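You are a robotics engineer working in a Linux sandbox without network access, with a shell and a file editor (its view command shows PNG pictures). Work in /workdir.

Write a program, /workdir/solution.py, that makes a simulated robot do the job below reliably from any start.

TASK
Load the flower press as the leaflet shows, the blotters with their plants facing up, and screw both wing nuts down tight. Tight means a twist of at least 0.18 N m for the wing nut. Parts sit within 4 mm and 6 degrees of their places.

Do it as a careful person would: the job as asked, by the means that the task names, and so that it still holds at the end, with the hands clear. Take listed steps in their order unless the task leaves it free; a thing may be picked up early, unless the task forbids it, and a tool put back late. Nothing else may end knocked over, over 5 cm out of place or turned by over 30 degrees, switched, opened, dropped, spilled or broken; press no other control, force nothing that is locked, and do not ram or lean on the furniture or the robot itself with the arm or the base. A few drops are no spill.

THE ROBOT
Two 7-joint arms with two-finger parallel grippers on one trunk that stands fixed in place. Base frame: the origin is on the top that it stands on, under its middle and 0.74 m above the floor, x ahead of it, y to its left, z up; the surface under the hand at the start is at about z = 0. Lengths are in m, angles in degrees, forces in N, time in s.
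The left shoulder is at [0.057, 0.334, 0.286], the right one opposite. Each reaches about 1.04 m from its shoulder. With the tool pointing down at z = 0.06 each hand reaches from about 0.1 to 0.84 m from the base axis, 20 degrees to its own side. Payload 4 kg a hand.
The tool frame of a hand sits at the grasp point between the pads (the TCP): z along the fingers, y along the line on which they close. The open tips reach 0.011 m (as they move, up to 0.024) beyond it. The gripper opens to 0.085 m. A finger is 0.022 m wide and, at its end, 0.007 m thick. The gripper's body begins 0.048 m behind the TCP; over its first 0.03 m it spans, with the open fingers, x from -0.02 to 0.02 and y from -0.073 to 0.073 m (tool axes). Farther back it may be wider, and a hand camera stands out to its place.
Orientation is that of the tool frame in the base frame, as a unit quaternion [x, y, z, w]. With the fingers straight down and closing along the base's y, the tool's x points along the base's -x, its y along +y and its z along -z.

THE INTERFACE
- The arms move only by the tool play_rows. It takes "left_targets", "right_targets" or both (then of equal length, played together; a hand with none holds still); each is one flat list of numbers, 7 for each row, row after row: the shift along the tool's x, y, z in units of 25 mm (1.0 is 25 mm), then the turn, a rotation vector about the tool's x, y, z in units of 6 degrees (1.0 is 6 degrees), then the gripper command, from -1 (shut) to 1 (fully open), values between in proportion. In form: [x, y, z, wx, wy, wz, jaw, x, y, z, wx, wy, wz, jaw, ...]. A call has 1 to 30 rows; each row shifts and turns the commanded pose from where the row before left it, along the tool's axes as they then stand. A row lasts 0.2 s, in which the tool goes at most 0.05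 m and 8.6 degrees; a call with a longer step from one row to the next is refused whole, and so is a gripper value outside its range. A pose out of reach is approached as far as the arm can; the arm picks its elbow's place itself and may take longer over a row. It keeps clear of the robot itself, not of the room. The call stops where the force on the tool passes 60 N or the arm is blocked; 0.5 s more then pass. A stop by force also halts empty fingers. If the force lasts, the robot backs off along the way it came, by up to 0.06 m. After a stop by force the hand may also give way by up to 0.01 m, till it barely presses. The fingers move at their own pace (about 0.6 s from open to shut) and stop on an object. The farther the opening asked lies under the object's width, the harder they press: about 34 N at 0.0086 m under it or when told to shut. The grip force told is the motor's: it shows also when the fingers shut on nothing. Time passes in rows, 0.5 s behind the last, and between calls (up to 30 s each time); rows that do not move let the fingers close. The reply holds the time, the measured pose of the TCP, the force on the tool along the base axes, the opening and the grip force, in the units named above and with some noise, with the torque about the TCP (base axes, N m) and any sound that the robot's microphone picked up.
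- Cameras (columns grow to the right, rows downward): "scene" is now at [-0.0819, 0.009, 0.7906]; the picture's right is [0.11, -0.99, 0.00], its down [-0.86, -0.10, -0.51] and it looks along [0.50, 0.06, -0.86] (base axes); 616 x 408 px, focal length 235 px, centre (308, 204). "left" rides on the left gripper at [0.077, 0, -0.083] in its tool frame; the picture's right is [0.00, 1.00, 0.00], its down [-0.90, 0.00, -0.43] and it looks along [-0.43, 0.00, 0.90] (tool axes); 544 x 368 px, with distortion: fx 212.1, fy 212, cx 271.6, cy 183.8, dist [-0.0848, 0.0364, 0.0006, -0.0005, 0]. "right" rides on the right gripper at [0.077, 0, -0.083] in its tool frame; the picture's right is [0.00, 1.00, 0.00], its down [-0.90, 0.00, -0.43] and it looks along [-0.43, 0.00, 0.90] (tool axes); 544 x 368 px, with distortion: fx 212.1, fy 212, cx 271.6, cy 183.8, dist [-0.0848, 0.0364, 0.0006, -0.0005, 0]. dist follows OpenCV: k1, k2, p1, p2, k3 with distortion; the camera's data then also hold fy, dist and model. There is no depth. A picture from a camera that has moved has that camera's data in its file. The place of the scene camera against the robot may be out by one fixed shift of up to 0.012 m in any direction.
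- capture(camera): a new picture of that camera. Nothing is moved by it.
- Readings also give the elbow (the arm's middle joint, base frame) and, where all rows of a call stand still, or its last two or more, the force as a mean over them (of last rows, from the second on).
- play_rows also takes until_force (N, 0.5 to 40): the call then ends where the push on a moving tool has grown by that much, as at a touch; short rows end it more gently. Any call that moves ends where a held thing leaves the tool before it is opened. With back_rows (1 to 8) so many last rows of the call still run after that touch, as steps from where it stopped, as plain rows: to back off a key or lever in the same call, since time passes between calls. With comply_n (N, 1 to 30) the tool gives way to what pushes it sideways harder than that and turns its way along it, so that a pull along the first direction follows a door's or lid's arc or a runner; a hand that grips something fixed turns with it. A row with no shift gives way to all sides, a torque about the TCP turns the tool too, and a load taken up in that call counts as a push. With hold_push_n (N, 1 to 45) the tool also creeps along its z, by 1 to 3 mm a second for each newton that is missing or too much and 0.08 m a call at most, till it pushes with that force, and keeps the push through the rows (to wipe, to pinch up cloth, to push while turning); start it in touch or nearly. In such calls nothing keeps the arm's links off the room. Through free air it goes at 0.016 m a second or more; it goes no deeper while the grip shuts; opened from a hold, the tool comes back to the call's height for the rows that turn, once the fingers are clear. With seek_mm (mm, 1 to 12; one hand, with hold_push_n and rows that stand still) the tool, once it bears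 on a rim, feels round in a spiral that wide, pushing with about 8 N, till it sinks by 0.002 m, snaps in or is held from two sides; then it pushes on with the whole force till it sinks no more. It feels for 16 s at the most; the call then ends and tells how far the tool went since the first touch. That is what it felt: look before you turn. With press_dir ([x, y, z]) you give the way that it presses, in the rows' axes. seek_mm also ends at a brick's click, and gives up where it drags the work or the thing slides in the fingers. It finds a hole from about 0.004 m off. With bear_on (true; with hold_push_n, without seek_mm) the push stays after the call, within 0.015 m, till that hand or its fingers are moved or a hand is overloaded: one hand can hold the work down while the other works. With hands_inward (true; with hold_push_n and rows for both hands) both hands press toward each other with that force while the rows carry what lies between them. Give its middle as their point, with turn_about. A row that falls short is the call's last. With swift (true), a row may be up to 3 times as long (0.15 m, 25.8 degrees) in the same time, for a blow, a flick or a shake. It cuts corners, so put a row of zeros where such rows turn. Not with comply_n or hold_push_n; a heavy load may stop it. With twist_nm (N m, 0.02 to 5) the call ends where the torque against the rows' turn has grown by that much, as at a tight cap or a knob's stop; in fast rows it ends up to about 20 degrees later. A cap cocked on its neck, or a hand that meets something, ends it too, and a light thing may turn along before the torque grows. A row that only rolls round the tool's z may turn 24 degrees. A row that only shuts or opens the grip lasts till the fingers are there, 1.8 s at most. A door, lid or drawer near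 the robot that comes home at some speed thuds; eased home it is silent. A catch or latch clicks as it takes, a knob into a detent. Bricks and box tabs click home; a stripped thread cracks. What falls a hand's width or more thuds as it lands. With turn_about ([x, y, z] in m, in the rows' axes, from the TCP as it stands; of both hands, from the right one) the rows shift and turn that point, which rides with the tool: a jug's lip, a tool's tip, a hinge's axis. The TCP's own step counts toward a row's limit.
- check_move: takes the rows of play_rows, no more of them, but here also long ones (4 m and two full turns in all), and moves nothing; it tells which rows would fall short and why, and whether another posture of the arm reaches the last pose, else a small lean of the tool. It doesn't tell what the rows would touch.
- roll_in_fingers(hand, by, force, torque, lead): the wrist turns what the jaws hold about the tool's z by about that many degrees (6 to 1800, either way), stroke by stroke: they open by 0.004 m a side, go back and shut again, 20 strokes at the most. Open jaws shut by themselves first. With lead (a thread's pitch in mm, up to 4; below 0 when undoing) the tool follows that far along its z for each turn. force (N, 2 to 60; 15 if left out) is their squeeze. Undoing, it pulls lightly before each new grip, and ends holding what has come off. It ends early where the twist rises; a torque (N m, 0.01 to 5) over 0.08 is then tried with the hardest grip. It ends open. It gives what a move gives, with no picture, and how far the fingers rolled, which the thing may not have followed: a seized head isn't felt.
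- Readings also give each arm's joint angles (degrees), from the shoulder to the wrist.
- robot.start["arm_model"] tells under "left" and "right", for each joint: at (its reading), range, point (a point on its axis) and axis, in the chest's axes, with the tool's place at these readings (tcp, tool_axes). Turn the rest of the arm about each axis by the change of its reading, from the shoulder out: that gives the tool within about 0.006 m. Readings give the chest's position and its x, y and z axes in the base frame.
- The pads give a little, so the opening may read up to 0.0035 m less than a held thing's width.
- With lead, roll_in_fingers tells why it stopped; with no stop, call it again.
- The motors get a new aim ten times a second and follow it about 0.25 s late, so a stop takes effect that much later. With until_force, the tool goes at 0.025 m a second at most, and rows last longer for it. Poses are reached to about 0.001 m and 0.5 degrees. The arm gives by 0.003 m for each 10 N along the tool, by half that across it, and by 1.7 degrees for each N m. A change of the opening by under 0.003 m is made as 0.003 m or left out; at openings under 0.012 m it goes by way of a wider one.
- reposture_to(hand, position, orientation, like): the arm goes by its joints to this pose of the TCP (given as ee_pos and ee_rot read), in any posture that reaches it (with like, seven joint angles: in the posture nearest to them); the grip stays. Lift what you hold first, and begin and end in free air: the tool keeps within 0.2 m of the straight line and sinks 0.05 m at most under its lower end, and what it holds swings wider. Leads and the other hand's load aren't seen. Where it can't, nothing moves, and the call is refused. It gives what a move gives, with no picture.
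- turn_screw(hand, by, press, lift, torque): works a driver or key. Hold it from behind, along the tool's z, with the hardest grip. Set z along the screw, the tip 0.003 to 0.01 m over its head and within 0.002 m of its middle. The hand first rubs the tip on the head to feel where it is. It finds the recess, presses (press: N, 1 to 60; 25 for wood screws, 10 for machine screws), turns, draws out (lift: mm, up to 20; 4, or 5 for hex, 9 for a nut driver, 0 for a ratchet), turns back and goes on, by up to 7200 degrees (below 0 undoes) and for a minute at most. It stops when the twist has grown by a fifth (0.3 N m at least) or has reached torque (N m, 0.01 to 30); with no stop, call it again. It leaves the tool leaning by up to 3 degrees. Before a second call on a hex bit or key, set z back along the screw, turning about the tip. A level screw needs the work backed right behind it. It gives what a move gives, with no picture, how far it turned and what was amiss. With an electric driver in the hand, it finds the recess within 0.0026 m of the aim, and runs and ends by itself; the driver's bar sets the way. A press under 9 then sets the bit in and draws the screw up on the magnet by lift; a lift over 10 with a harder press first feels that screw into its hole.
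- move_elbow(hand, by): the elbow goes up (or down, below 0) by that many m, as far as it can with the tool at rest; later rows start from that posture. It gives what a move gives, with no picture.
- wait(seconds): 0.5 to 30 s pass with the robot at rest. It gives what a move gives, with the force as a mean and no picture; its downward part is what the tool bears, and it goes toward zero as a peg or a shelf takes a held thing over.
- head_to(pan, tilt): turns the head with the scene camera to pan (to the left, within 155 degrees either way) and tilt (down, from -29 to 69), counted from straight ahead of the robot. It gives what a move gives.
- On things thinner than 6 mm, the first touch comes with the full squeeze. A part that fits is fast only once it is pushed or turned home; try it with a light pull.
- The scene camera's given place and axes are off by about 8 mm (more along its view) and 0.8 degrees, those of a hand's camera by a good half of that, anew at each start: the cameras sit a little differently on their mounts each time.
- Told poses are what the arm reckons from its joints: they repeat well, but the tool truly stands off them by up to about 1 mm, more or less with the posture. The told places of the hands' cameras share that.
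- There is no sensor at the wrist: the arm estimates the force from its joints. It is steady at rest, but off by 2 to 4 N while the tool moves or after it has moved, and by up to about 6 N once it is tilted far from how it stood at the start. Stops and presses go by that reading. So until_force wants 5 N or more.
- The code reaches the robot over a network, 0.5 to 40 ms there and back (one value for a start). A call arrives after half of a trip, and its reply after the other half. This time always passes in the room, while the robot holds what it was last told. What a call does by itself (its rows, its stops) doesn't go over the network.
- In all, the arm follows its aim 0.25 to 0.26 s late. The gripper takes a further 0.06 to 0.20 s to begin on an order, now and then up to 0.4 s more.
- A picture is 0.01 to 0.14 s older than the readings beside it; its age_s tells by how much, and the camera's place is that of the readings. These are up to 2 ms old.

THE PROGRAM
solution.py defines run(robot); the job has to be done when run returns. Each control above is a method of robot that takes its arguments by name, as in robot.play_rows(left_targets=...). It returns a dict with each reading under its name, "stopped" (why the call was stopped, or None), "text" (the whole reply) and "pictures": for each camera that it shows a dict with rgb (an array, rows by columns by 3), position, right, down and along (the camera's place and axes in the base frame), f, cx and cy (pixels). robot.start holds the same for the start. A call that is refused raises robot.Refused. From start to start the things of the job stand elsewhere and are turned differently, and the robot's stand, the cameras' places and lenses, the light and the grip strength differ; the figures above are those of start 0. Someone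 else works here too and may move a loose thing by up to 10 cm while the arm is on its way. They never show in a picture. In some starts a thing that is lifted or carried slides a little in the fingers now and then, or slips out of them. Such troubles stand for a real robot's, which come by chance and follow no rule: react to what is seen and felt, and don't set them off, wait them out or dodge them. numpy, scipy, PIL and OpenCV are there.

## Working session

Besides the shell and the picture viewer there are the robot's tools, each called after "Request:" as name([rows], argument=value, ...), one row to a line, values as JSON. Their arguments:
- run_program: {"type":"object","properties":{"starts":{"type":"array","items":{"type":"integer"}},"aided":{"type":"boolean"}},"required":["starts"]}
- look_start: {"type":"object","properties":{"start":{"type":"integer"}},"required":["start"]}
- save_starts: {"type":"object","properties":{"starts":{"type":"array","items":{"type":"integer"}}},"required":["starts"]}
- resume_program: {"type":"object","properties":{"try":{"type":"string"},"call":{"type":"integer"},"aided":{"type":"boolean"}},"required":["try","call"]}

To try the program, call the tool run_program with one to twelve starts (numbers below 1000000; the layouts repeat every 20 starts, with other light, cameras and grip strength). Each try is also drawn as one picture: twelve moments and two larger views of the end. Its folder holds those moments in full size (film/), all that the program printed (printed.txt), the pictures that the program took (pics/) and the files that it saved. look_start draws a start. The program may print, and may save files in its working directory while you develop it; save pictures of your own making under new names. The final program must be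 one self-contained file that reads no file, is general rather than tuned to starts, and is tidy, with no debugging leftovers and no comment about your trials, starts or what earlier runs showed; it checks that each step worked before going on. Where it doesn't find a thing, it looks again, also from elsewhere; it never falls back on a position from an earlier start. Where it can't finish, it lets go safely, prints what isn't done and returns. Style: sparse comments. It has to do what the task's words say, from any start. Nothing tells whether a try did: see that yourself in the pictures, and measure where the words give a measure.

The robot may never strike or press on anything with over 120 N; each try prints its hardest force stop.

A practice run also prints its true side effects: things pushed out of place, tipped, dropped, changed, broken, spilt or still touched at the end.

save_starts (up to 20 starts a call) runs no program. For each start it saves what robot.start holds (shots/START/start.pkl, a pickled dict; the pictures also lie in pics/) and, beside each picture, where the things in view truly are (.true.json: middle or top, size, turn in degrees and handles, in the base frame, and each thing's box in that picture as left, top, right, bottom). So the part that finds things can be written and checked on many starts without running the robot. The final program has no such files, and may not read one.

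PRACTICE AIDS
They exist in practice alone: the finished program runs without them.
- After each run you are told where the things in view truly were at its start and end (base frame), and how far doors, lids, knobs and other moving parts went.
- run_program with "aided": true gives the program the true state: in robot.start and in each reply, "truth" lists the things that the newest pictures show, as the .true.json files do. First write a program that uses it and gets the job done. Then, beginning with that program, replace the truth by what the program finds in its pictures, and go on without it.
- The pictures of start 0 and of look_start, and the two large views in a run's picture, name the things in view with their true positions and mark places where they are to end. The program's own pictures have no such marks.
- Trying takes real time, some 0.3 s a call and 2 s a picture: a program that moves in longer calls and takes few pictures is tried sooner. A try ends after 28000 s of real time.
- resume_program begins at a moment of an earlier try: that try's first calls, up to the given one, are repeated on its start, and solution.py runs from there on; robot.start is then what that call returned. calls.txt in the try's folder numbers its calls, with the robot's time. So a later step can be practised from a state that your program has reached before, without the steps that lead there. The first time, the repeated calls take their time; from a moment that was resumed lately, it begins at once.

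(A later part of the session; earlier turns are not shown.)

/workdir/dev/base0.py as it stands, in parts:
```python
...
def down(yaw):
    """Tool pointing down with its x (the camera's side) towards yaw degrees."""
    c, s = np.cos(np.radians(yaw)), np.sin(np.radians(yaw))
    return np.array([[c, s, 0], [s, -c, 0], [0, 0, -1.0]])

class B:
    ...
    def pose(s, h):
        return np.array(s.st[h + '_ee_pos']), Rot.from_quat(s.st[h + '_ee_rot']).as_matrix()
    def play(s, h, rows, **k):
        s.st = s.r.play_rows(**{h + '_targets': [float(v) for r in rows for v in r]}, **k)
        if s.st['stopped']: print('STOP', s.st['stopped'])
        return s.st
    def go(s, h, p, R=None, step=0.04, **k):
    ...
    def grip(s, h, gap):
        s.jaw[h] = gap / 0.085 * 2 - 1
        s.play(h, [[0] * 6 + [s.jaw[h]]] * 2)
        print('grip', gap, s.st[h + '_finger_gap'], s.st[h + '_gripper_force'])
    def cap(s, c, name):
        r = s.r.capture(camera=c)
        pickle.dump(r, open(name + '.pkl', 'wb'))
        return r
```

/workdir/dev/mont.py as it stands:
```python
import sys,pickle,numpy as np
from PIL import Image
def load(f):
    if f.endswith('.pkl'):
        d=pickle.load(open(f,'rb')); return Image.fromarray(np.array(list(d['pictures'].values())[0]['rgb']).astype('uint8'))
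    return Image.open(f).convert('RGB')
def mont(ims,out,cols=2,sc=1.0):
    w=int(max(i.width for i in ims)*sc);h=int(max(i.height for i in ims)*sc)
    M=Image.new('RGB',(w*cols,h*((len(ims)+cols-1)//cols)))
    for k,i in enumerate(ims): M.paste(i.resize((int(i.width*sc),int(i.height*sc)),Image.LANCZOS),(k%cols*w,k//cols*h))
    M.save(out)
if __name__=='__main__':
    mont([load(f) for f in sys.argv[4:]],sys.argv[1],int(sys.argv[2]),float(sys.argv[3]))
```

View /workdir/dev/a.png

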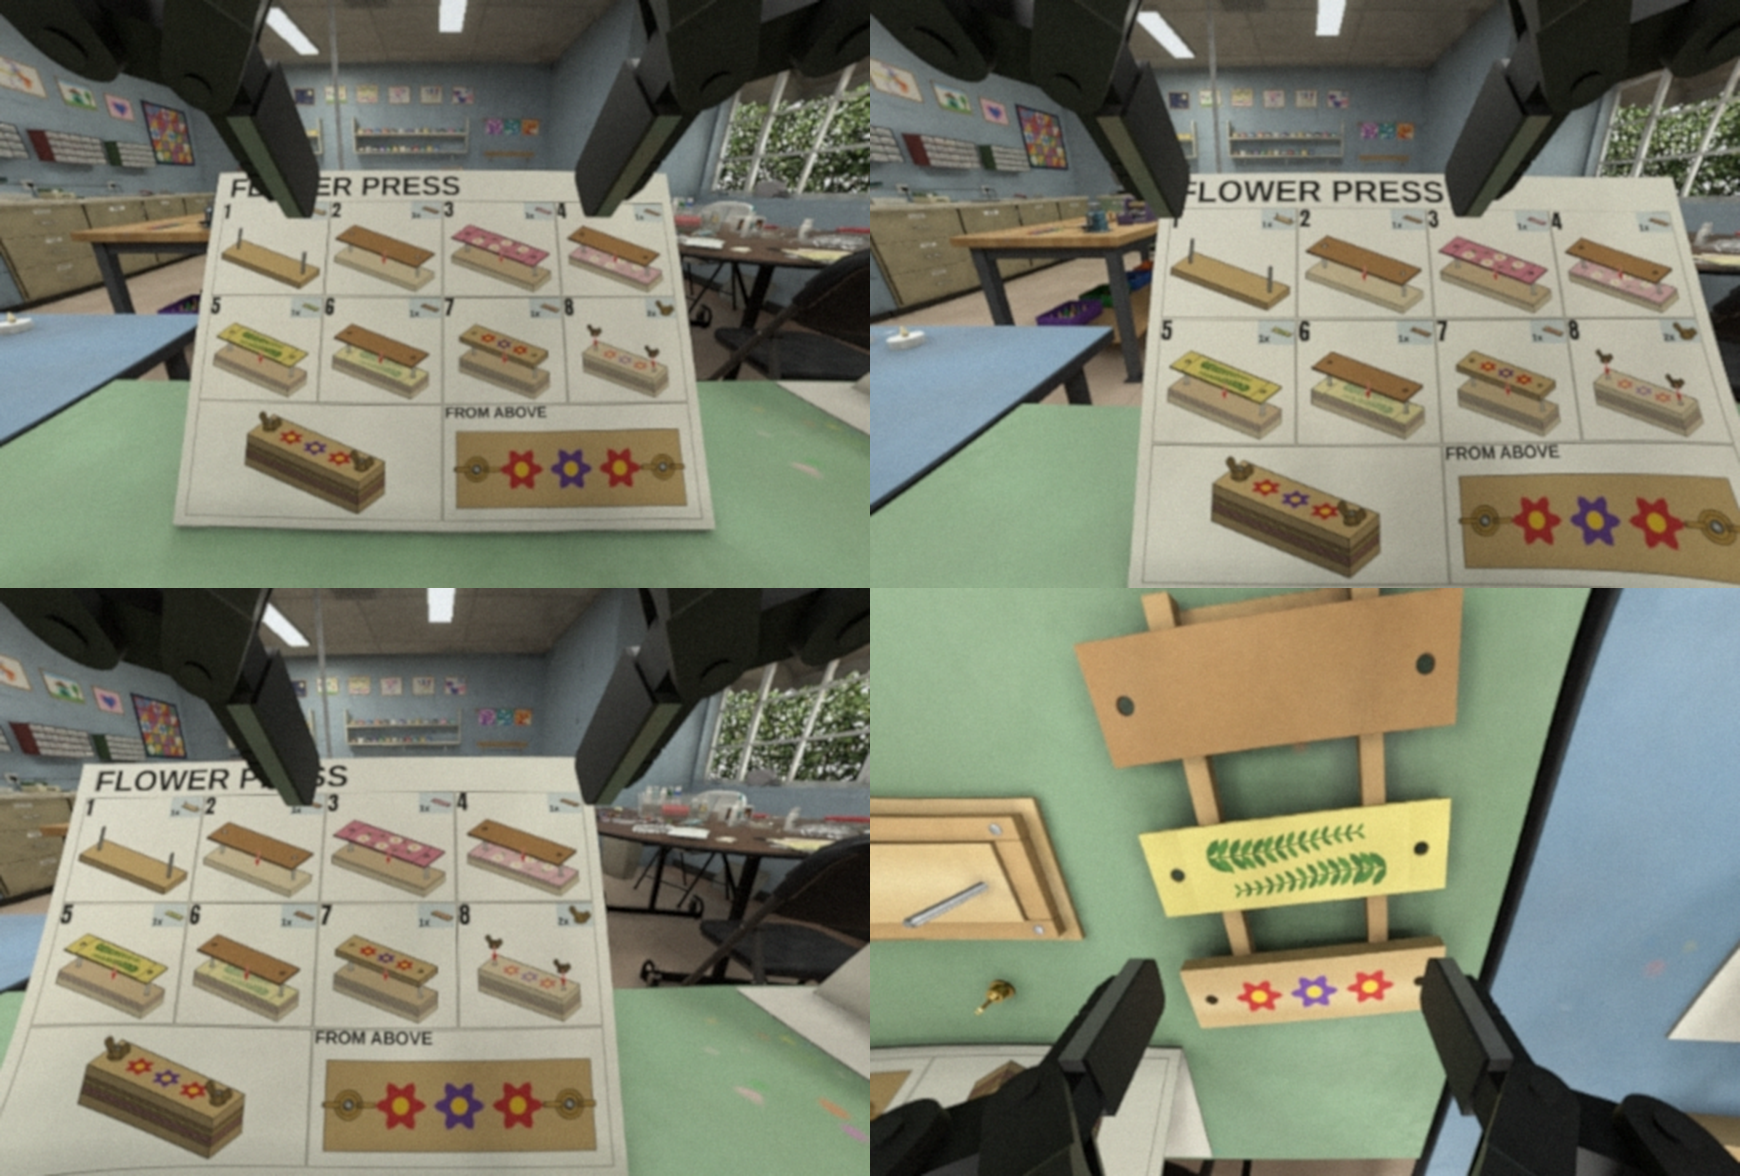

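View /workdir/dev/b.png

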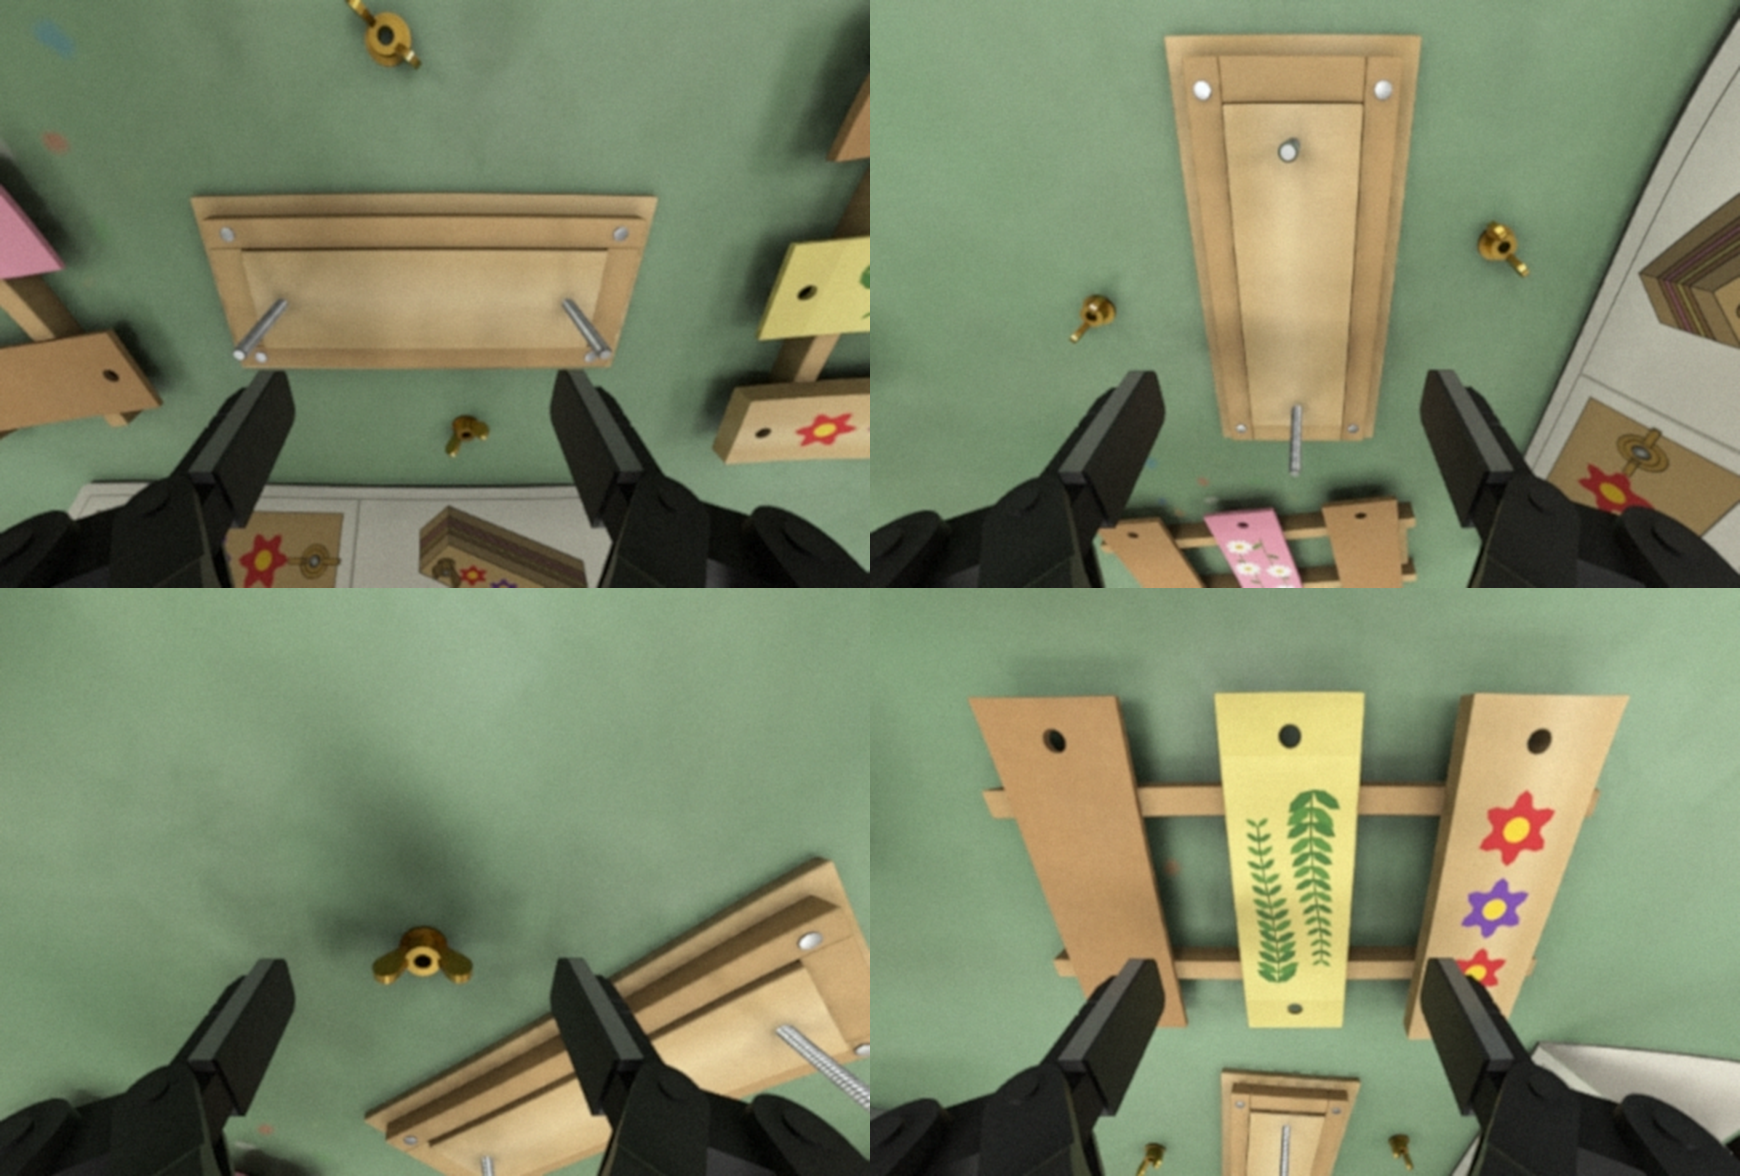

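```bash
cd /workdir; cat > dev/meas.py <<'E'
import pickle,numpy as np,cv2
from scipy.optimize import least_squares
from scipy.spatial.transform import Rotation as Rot
def pic(n): return list(pickle.load(open(f'runs/002_start5/{n}.pkl','rb'))['pictures'].values())[0]
def proj(p,X,d):
    R=np.array([p['right'],p['down'],p['along']]).T
    c=p['position']+R@d[:3]; R=R@Rot.from_rotvec(d[3:6]).as_matrix()
    K=np.array([[p['f'],0,p['cx']],[0,p['fy'],p['cy']],[0,0,1]])
    return cv2.projectPoints((np.array(X,float).reshape(-1,3)-c)@R,np.zeros(3),np.zeros(3),K,p['dist'])[0][:,0]
P={n:pic(n) for n in('press1','press2','nut0','rest1','rest0')}
off={'press1':(0,0),'press2':(870,0),'nut0':(0,588),'rest1':(870,588),'rest0':(870,588)}
obs={'tipR':[('press1',239,354),('press2',1295,471)],'tipL':[('press1',605,354),('press2',1288,152),('rest0',909,921)],
'footR':[('press1',283,303),('press2',1297,408),('nut0',487,1159)],'footL':[('press1',567,303),('press2',1291,145),('nut0',783,1029),('rest0',982,886)],
's1':[('press1',226,234),('press2',1241,428),('nut0',411,1140)],'s2':[('press1',621,233),('press2',1202,90),('nut0',810,941),('rest0',995,829)],
's3':[('press1',261,357),('press2',1352,428)],'s4':[('press1',590,356),('press2',1383,90),('rest0',1039,930)],
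'h1':[('rest1',1290,736),('rest0',1421,848)],'h2':[('rest1',1295,1009),('rest0',1177,875),('press1',807,292)],
'n1':[('press1',385,36),('press2',1091,316),('nut0',423,961)],'n2':[('press1',466,434),('press2',1504,247)],
'c1':[('press1',191,197),('press2',1225,438),('nut0',364,1114)],'c2':[('press1',658,197),('press2',1165,37),('rest0',1034,798)]}
names=list(obs)
def res(x):
    r=[]
    for i,n in enumerate(names):
        for v,a,b in obs[n]:
            r+=list(proj(P[v],x[6+3*i:9+3*i],x[:6])[0]-((np.array([a,b])-off[v]+.5)/1.6-.5))
    return np.array(r+list(x[:3]/.01)+list(x[3:6]/.02))
s=least_squares(res,np.r_[np.zeros(6),np.tile([.33,.05,.02],len(names))],x_scale=.01)
print(s.x[:3]*1000,np.degrees(s.x[3:6]),np.std(s.fun))
for i,n in enumerate(names): print(n,(s.x[6+3*i:9+3*i]*1000).round(1))
def rect(n,c,yaw,z,w,h,k=5000):
    u,v=np.meshgrid(np.arange(-w,w,1/k),np.arange(-h,h,1/k)); a=np.radians(yaw)
    X=np.stack([c[0]+u*np.cos(a)+v*np.sin(a),c[1]+u*np.sin(a)-v*np.cos(a),u*0+z],-1)
    m=proj(P[n],X,s.x[:6]).reshape(*u.shape,2).astype('f4')
    im=cv2.remap(P[n]['rgb'],m,None,cv2.INTER_CUBIC)
    for t in np.arange(-w,w,.01): 
        x=int(round((t+w)*k)); im[:8,x]=255; im[int(h*k)-3:int(h*k)+3,x]=(255,0,0)
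    for t in np.arange(-h,h,.01): im[int(round((t+h)*k))%im.shape[0],:8]=255
    return im
cv2.imwrite('dev/a.png',np.vstack([rect('press2',(.33,.01),90,.017,.13,.06),rect('rest1',(.317,.272),97,.017,.13,.04),rect('rest1',(.406,.282),97,.026,.13,.04),rect('rest0',(.227,.261),97,.018,.13,.04)])[...,::-1])
cr=lambda n,x,y:cv2.resize(P[n]['rgb'][max(0,y-40):max(0,y-40)+80,x-40:x+40],None,fx=5,fy=5,interpolation=cv2.INTER_CUBIC)
cv2.imwrite('dev/b.png',np.hstack([cr('nut0',264,232),cr('press2',139,197),cr('press2',394,153),cr('press1',291,270)])[...,::-1])
E
python3 dev/meas.py
```

```text
[ 4.09244842  0.5216979  -0.00812391] [-1.04328139  0.03448591  0.28433069] 0.40031744169327066
tipR [331.1 -61.9  68. ]
tipL [330.8  78.7  68.4]
footR [330.7 -61.1  27.3]
footL [330.4  78.5  27.7]
s1 [296.2 -81.7  24.6]
s2 [296.3  98.7  25.1]
s3 [364.7 -81.   25. ]
s4 [365.6  98.6  24.3]
h1 [309.5 340.1  26.5]
h2 [325.1 200.7  27. ]
n1 [221.   -4.9  19. ]
n2 [432.7  33.7  17.4]
c1 [ 281.4 -103.    11.5]
c2 [281.2 118.6  14. ]
```

View /workdir/dev/a.png

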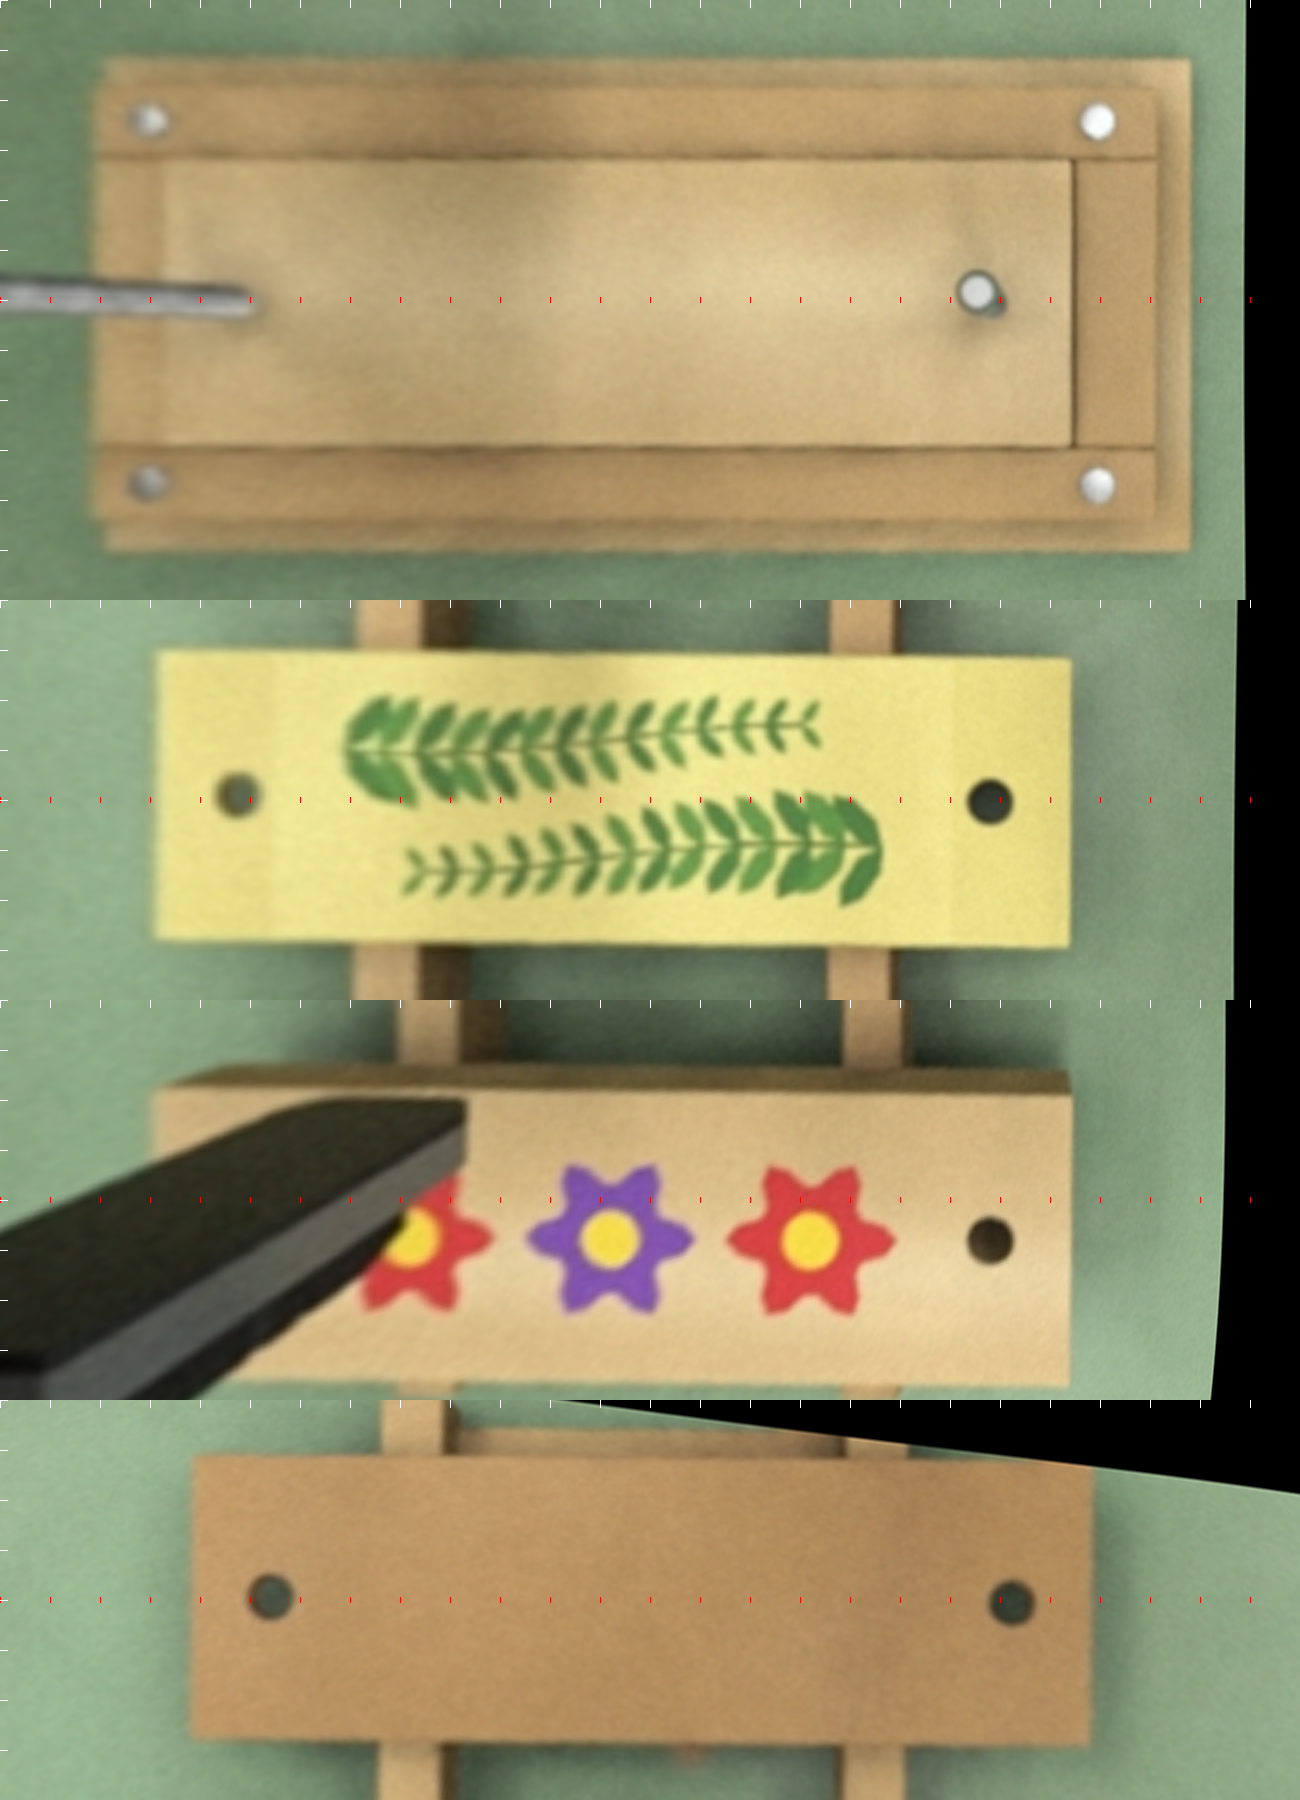

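View /workdir/dev/b.png

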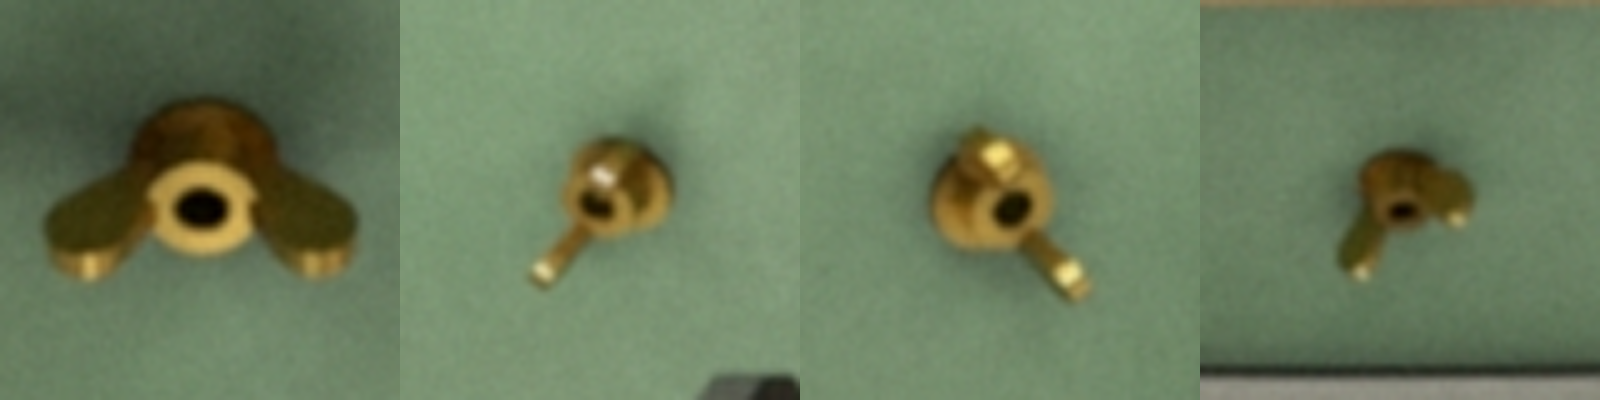

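```bash
cd /workdir; cat > dev/kin0.py <<'E'
class Kin:
    def __init__(s, start, h):
        m = start['arm_model'][h]
        s.at = np.radians(m['at']); s.lim = np.radians(m['range'])
        o = np.array(start['chest position'])
        s.pt = np.array(m['point']) + o; s.ax = np.array(m['axis']); s.ax /= np.linalg.norm(s.ax, axis=1)[:, None]
        s.tcp = np.array(m['tcp']) + o; s.R = np.array(m['tool_axes']).T
    def fk(s, q):
        R, t = np.eye(3), np.zeros(3); P = []; A = []
        for i in range(7):
            P.append(R @ s.pt[i] + t); A.append(R @ s.ax[i])
            Ri = cv2.Rodrigues(s.ax[i] * (q[i] - s.at[i]))[0]
            t = t + R @ (s.pt[i] - Ri @ s.pt[i]); R = R @ Ri
        return R @ s.tcp + t, R @ s.R, np.array(P), np.array(A)
    def ik(s, p, R, q):
        q = q.copy()
        for it in range(100):
            p0, R0, P, A = s.fk(q)
            e = np.r_[p - p0, 0.3 * cv2.Rodrigues(R @ R0.T)[0].ravel()]
            if np.linalg.norm(e) < 1e-5: break
            J = np.vstack([np.cross(A, p0 - P).T, 0.3 * A.T])
            d = J.T @ np.linalg.solve(J @ J.T + 1e-4 * np.eye(6), e)
            q = np.clip(q + d * min(1, 0.3 / abs(d).max()), s.lim[:, 0], s.lim[:, 1])
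        return q
E
cat > dev/e2.py <<'E'
def tr(r, *names):
    for t in r['truth']:
        if any(n in t['name'] for n in names): print('    ', t['name'], t['centre'], t['yaw'], t['tilt'], t['foot_top_z'], {k: v for k, v in t.items() if k not in ('name', 'centre', 'size', 'yaw', 'tilt', 'foot_top_z')})
def extra(r): print('   |', ' | '.join(l for l in r['text'].split('\n') if not l.startswith(('left_', 'right_', 'chest', 'head'))))
def run(robot):
    b = B(robot); h = 'right'; K = Kin(robot.start, h)
    b.go('left', [0.35, 0.4, 0.3])
    def q(): return np.radians(b.st[h + '_joint angles'])
    def rp(p, R, seed=None):
        like = np.degrees(K.ik(np.array(p), R, q() if seed is None else np.radians(seed)))
        b.st = robot.reposture_to(hand=h, position=list(p), orientation=list(Rot.from_matrix(R).as_quat()), like=list(like))
        print('rp', like.round(1), b.st[h + '_joint angles'], (b.pose(h)[0] - p) * 1000, 'fk', ((K.fk(q())[0] - b.pose(h)[0]) * 1000).round(1)); extra(b.st)
    rp([0.388, -0.238, 0.2], down(-80), [10, 20, 0, 90, 0, 70, 0])
    rp([0.388, -0.238, 0.08], down(-80))
    b.grip(h, 0.066)
    b.go(h, [0.388, -0.238, 0.028], down(-80), step=0.01); b.go(h, [0.388, -0.238, 0.028], down(-80)); b.go(h, [0.388, -0.238, 0.028], down(-80))
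    for g in (0.056, 0.052): b.grip(h, g)
    b.go(h, [0.388, -0.238, 0.09], down(-80), step=0.01); tr(b.cap(h, 'card1'), 'card')
    b.go(h, [0.33, 0.01, 0.09], down(-90))
    b.go(h, [0.33, 0.01, 0.077], down(-90)); b.go(h, [0.33, 0.01, 0.077], down(-90)); tr(b.cap(h, 'card2'), 'card')
    print(b.st[h + '_joint angles'])
    for z in (0.073, 0.069, 0.06, 0.037):
        b.go(h, [0.33, 0.01, z], down(-90), step=0.004); tr(b.cap(h, 'card3_%d' % (z * 1000)), 'card')
    for g in (0.049, 0.046, 0.0): b.grip(h, g); extra(b.st)
    tr(b.cap(h, 'card4'), 'card')
    b.grip(h, 0.066); extra(b.st)
    b.go(h, [0.33, 0.01, 0.1]); tr(b.cap(h, 'card5'), 'card')
    b.go(h, [0.22, -0.004, 0.1], down(-131)); b.grip(h, 0.03)
    b.go(h, [0.22, -0.004, 0.027], down(-131), step=0.01);b.go(h, [0.22, -0.004, 0.027], down(-131)); b.cap(h, 'n0')
    b.grip(h, 0.0); b.cap(h, 'n1')
    b.go(h, [0.22, -0.004, 0.1], step=0.01); tr(b.cap(h, 'n2'), 'nut')
    b.go(h, [0.33, -0.06, 0.1], down(-90)); b.go(h, [0.33, -0.06, 0.09], down(-90));  b.go(h, [0.33, -0.06, 0.09], down(-90)); tr(b.cap(h, 'n3'), 'nut')
    b.go(h, [0.33, -0.06, 0.075], down(-90), step=0.001, until_force=6); extra(b.st); tr(b.cap(h, 'n4'), 'nut')
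    for i in range(3):
        b.play(h, [[0, 0, 0, 0, 0, 2, -1]] * 5, hold_push_n=5); extra(b.st); print(b.pose(h)[0], b.st[h + '_wrist_force'], b.st[h + '_moment']); tr(b.cap(h, 'n5_%d' % i), 'nut')
    for i in range(2):
        b.st = robot.roll_in_fingers(hand=h, by=360, lead=1.0, torque=0.25); extra(b.st); print(b.pose(h)[0], b.st[h + '_wrist_force'], b.st[h + '_moment'], b.st[h+'_finger_gap']); tr(b.cap(h, 'n6_%d' % i), 'nut')
E
cat dev/base0.py dev/kin0.py dev/e2.py > solution.py
```

```text
(no output)
```

Request:
run_program(starts=[5], aided=true)

```text
start 5: the program ran to its end; ended at 79 s after 55 calls; force stops 0; side effects: fp base tipped; picture: runs/003_start5/film.png
truly, at the start (base frame, m): corrugated card middle [0.227, 0.261, 0.016], turned -83.0 degrees; daisy blotter middle [0.299, -0.253, 0.016], turned -80.0 degrees; corrugated card middle [0.388, -0.238, 0.016], turned -80.0 degrees; fern blotter middle [0.317, 0.272, 0.016], turned -83.0 degrees; corrugated card middle [0.211, -0.268, 0.016], turned -80.0 degrees; press top board middle [0.406, 0.282, 0.02], turned -83.0 degrees; wing nut middle [0.22, -0.004, 0.009], turned 49.0 degrees; wing nut middle [0.431, 0.035, 0.009], turned 131.0 degrees; flower press leaflet middle [0.589, -0.041, 0.133], turned -90.0 degrees; press bottom board middle [0.33, 0.01, 0.032], turned -90.0 degrees; round mold tube middle [0.4, -0.47, 0.038], turned -90.0 degrees; sheet rest middle [0.299, -0.253, 0.007], turned -80.0 degrees; sheet rest middle [0.317, 0.272, 0.007], turned -83.0 degrees; six-sided mold tube middle [0.295, -0.43, 0.038], turned -98.0 degrees; square mold tube middle [0.305, -0.515, 0.038], turned -78.0 degrees
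truly, at the end (base frame, m): corrugated card middle [0.227, 0.261, 0.016], turned -83.0 degrees; daisy blotter middle [0.299, -0.253, 0.016], turned -80.0 degrees; corrugated card middle [0.355, 0.012, 0.041], turned -114.0 degrees; fern blotter middle [0.317, 0.272, 0.016], turned -83.0 degrees; corrugated card middle [0.211, -0.268, 0.016], turned -80.0 degrees; press top board middle [0.406, 0.282, 0.02], turned -83.0 degrees; wing nut middle [0.365, -0.07, 0.031], turned 116.0 degrees; wing nut middle [0.432, 0.034, 0.009], turned 132.0 degrees; press bottom board middle [0.366, 0.006, 0.039], turned -114.0 degrees; sheet rest middle [0.299, -0.253, 0.007], turned -80.0 degrees; flower press leaflet middle [0.589, -0.041, 0.133], turned -90.0 degrees; sheet rest middle [0.317, 0.272, 0.007], turned -83.0 degrees; cabin roof middle [0.215, 0.68, 0.027], turned -90.0 degrees; round mold tube middle [0.4, -0.47, 0.038], turned -90.0 degrees; grooved mullion middle [0.63, 0.651, 0.081], turned 90.0 degrees
 -0.06  0.09] err [-0.4  0.3  0.4] [ 0.16  0.16 -0.16] F [1.8, -1.6, -1.0] t 52.0 []
     wing nut [0.33, -0.059, 0.073] 90.0 0 [0.064, 0.082] {}
     wing nut [0.431, 0.035, 0.009] 131.0 0 [0.0, 0.018] {}
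STOP stopped in row 8 (right hand): the force on the tool changed by as much as was asked; the commanded pose now lies on the row's line, as far along as the tool got
go right [ 0.33  -0.06   0.075] err [-0.1  0.3 10. ] [-0.24  0.08  0.32] F [-0.1, -1.6, -0.1] t 54.3 []
   | t: 54.3 | right joints allow a turn about the tool's z of: [110.0, -360.0] | stopped in row 8 (right hand): the force on the tool changed by as much as was asked; the commanded pose now lies on the row's line, as far along as the tool got
     wing nut [0.33, -0.059, 0.067] 90.0 0 [0.058, 0.077] {}
     wing nut [0.431, 0.035, 0.009] 131.0 0 [0.0, 0.018] {}
   | t: 56.6 | right joints allow a turn about the tool's z of: [40.0, -360.0]
[ 0.3296 -0.0605  0.0791] [0.0, -5.8, 6.6] [0.45, 0.02, 0.17]
     wing nut [0.33, -0.06, 0.062] 30.0 0 [0.053, 0.07] {}
     wing nut [0.431, 0.035, 0.009] 131.0 0 [0.0, 0.018] {}
   | t: 58.9 | right hand out of reach, approached as far as the arm can: row 5 (row 5: joint 6, 7 at its end (1 is at the shoulder); short by 0.0 m and 2.0 degrees) | right joints allow a turn about the tool's z of: [0.0, -360.0]
[ 0.3388 -0.0622  0.0852] [19.2, -3.5, 19.1] [-0.29, -0.38, 0.06]
     wing nut [0.344, -0.064, 0.058] -25.0 60 [0.039, 0.077] {}
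     wing nut [0.432, 0.034, 0.009] 132.0 0 [0.0, 0.018] {}
   | t: 59.7 | right hand out of reach, approached as far as the arm can: row 1 (row 1: joint 6, 7 at its end (1 is at the shoulder); short by 0.0 m and 12.0 degrees) | right joints allow a turn about the tool's z of: [0.0, -360.0]
[ 0.3379 -0.0622  0.0857] [17.3, -3.9, 20.1] [0.19, -0.37, 0.1]
     wing nut [0.343, -0.064, 0.058] -24.0 59 [0.039, 0.077] {}
     wing nut [0.432, 0.034, 0.009] 132.0 0 [0.0, 0.018] {}
   | t: 76.6 | fingers rolled: 0.0 | strokes: 0 | stopped: the grip shut on nothing
[ 0.3379 -0.0633  0.0831] [0.8, -2.2, 0.1] [0.38, 0.06, 0.18] 0.0
     wing nut [0.365, -0.07, 0.031] 115.0 93 [0.013, 0.048] {}
     wing nut [0.432, 0.034, 0.009] 132.0 0 [0.0, 0.018] {}
   | t: 78.6 | fingers rolled: 0.0 | strokes: 0 | stopped: the jaws are shut, and hold nothing
[ 0.3379 -0.0634  0.0831] [0.7, -2.2, 0.0] [0.37, 0.05, 0.18] 0.0
     wing nut [0.365, -0.07, 0.031] 116.0 93 [0.013, 0.048] {}
     wing nut [0.432, 0.034, 0.009] 132.0 0 [0.0, 0.018] {}
```

```bash
cd /workdir; d=$(ls -d runs/* | tail -1); grep -v -e '0.227, 0.261, 0.016' -e '0.211, -0.268' -e '0.431, 0.035' $d/printed.txt | cut -c1-400
```

```text
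go left [0.35 0.4  0.3 ] err [ 0.1 -0.1  0.6] [ 0.23 -0.11  0.11] F [0.4, -2.4, 1.4] t 3.4 []
rp [ 27.4  12.   14.2 115.   -3.7  53.4 -91.3] [26.5, 12.0, 13.4, 115.0, -3.5, 53.4, -91.5] [-0.3 -0.3 -0.2] fk [ 0.1 -0.6 -0.1]
   | t: 15.7
rp [ 23.5  26.2  10.6 124.6  -9.4  29.8 -85.8] [23.6, 26.3, 10.7, 124.7, -9.5, 29.7, -85.8] [ 0.  -0.4 -0.6] fk [0.  0.4 0.1]
   | t: 17.6
grip 0.066 0.066 0.1
go right [ 0.388 -0.238  0.028] err [-0.5  0.3  0.9] [0.   0.   0.18] F [0.0, -0.6, 0.7] t 20.6 []
go right [ 0.388 -0.238  0.028] err [ 0.   0.3 -0.1] [ 0.    0.   -0.39] F [-0.8, -0.8, 1.8] t 21.4 []
go right [ 0.388 -0.238  0.028] err [-0.1  0.3 -0.2] [0.   0.   0.18] F [-0.7, -1.4, 0.8] t 22.1 []
grip 0.056 0.0561 0.0
grip 0.052 0.054 4.5
go right [ 0.388 -0.238  0.09 ] err [ 0.6 -0.3  0.2] [0.16 0.01 0.18] F [0.9, -1.6, -0.3] t 26.2 []
     corrugated card [0.389, -0.238, 0.078] -80.0 0 [0.076, 0.081] {}
go right [0.33 0.01 0.09] err [-1.5  0.4  0. ] [-0.24  0.24 -0.32] F [0.8, -1.2, -1.6] t 28.4 []
go right [0.33  0.01  0.077] err [ 0.7 -0.8 -0.8] [ 0.08 -0.41  0.16] F [-0.2, -2.4, 0.5] t 29.1 []
go right [0.33  0.01  0.077] err [-0.2  0.4  0.6] [0.16 0.   0.16] F [0.2, -2.1, -0.5] t 29.8 []
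     corrugated card [0.33, 0.011, 0.066] -90.0 0 [0.064, 0.068] {}
[62.6, 34.8, 16.0, 107.5, -14.0, 39.4, -128.6]
go right [0.33  0.01  0.073] err [-0.3  0.3 -0.4] [-0.32  0.16 -0.4 ] F [1.3, -0.2, -0.8] t 30.7 []
     corrugated card [0.33, 0.011, 0.061] -90.0 0 [0.059, 0.063] {}
go right [0.33  0.01  0.069] err [ 0.2 -0.6  0.2] [0.16 0.   0.16] F [0.6, -0.9, -1.4] t 31.5 []
     corrugated card [0.33, 0.01, 0.058] -90.0 0 [0.055, 0.06] {}
go right [0.33 0.01 0.06] err [-0.3 -0.1  0.2] [0.16 0.   0.16] F [0.8, -0.9, -1.3] t 32.6 []
     corrugated card [0.33, 0.011, 0.049] -90.0 0 [0.046, 0.051] {}
go right [0.33  0.01  0.037] err [ 0.3  0.6 -0.1] [-0.32  0.16 -0.32] F [-1.3, -1.9, 1.2] t 34.4 []
     corrugated card [0.33, 0.011, 0.025] -90.0 0 [0.023, 0.028] {}
grip 0.049 0.054 21.3
   | t: 35.5 | right joints allow a turn about the tool's z of: [90.0, -360.0]
grip 0.046 0.054 38.9
   | t: 36.5 | right joints allow a turn about the tool's z of: [90.0, -360.0]
grip 0.0 0.054 39.1
   | t: 37.4 | right joints allow a turn about the tool's z of: [90.0, -360.0]
     corrugated card [0.33, 0.011, 0.025] -90.0 0 [0.023, 0.027] {}
grip 0.066 0.0663 0.0
   | t: 38.5 | right joints allow a turn about the tool's z of: [90.0, -360.0]
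go right [0.33 0.01 0.1 ] err [-1.2 -0.4  0.5] [ 0.08 -0.08 -0.  ] F [-0.9, -1.3, 0.7] t 39.5 []
     corrugated card [0.33, 0.011, 0.019] -90.0 0 [0.017, 0.021] {}
go right [ 0.22  -0.004  0.1  ] err [ 0.8  0.2 -0.5] [ 0.14 -0.31  0.33] F [2.4, -2.8, -1.3] t 41.2 []
grip 0.03 0.0303 0.0
go right [ 0.22  -0.004  0.027] err [-1.  -0.1 -0.4] [-0.14  0.31 -0.18] F [0.8, -2.6, -0.4] t 44.6 []
go right [ 0.22  -0.004  0.027] err [ 0.  -0.3 -0.2] [ 0.2  -0.16 -0.18] F [1.2, -1.6, 0.1] t 45.4 []
grip 0.0 0.0123 39.7
go right [ 0.22  -0.004  0.1  ] err [0.3 0.3 0.9] [0. 0. 0.] F [2.1, -1.4, -1.8] t 48.9 []
     wing nut [0.22, -0.003, 0.083] 49.0 0 [0.074, 0.092] {}
go right [ 0.33 -0.06  0.1 ] err [ 0.2 -0.2 -0.6] [-0.08 -0.24  0.4 ] F [1.2, -0.6, -0.1] t 50.6 []
go right [ 0.33 -0.06  0.09] err [ 0.  -0.6  0. ] [ 0.16  0.16 -0.16] F [0.9, -2.1, -1.3] t 51.3 []
go right [ 0.33 -0.06  0.09] err [-0.4  0.3  0.4] [ 0.16  0.16 -0.16] F [1.8, -1.6, -1.0] t 52.0 []
     wing nut [0.33, -0.059, 0.073] 90.0 0 [0.064, 0.082] {}
STOP stopped in row 8 (right hand): the force on the tool changed by as much as was asked; the commanded pose now lies on the row's line, as far along as the tool got
go right [ 0.33  -0.06   0.075] err [-0.1  0.3 10. ] [-0.24  0.08  0.32] F [-0.1, -1.6, -0.1] t 54.3 []
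   | t: 54.3 | right joints allow a turn about the tool's z of: [110.0, -360.0] | stopped in row 8 (right hand): the force on the tool changed by as much as was asked; the commanded pose now lies on the row's line, as far along as the tool got
     wing nut [0.33, -0.059, 0.067] 90.0 0 [0.058, 0.077] {}
   | t: 56.6 | right joints allow a turn about the tool's z of: [40.0, -360.0]
[ 0.3296 -0.0605  0.0791] [0.0, -5.8, 6.6] [0.45, 0.02, 0.17]
     wing nut [0.33, -0.06, 0.062] 30.0 0 [0.053, 0.07] {}
   | t: 58.9 | right hand out of reach, approached as far as the arm can: row 5 (row 5: joint 6, 7 at its end (1 is at the shoulder); short by 0.0 m and 2.0 degrees) | right joints allow a turn about the tool's z of: [0.0, -360.0]
[ 0.3388 -0.0622  0.0852] [19.2, -3.5, 19.1] [-0.29, -0.38, 0.06]
     wing nut [0.344, -0.064, 0.058] -25.0 60 [0.039, 0.077] {}
     wing nut [0.432, 0.034, 0.009] 132.0 0 [0.0, 0.018] {}
   | t: 59.7 | right hand out of reach, approached as far as the arm can: row 1 (row 1: joint 6, 7 at its end (1 is at the shoulder); short by 0.0 m and 12.0 degrees) | right joints allow a turn about the tool's z of: [0.0, -360.0]
[ 0.3379 -0.0622  0.0857] [17.3, -3.9, 20.1] [0.19, -0.37, 0.1]
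     wing nut [0.343, -0.064, 0.058] -24.0 59 [0.039, 0.077] {}
     wing nut [0.432, 0.034, 0.009] 132.0 0 [0.0, 0.018] {}
   | t: 76.6 | fingers rolled: 0.0 | strokes: 0 | stopped: the grip shut on nothing
[ 0.3379 -0.0633  0.0831] [0.8, -2.2, 0.1] [0.38, 0.06, 0.18] 0.0
     wing nut [0.365, -0.07, 0.031] 115.0 93 [0.013, 0.048] {}
     wing nut [0.432, 0.034, 0.009] 132.0 0 [0.0, 0.018] {}
   | t: 78.6 | fingers rolled: 0.0 | strokes: 0 | stopped: the jaws are shut, and hold nothing
[ 0.3379 -0.0634  0.0831] [0.7, -2.2, 0.0] [0.37, 0.05, 0.18] 0.0
     wing nut [0.365, -0.07, 0.031] 116.0 93 [0.013, 0.048] {}
     wing nut [0.432, 0.034, 0.009] 132.0 0 [0.0, 0.018] {}
```

```bash
cd /workdir/runs/003_start5; python3 ../../dev/mont.py ../../dev/a.png 3 1.0 card2.pkl card3_69.pkl card5.pkl n0.pkl n3.pkl n4.pkl n5_0.pkl n5_1.pkl n6_1.pkl
```

```text
(no output)
```

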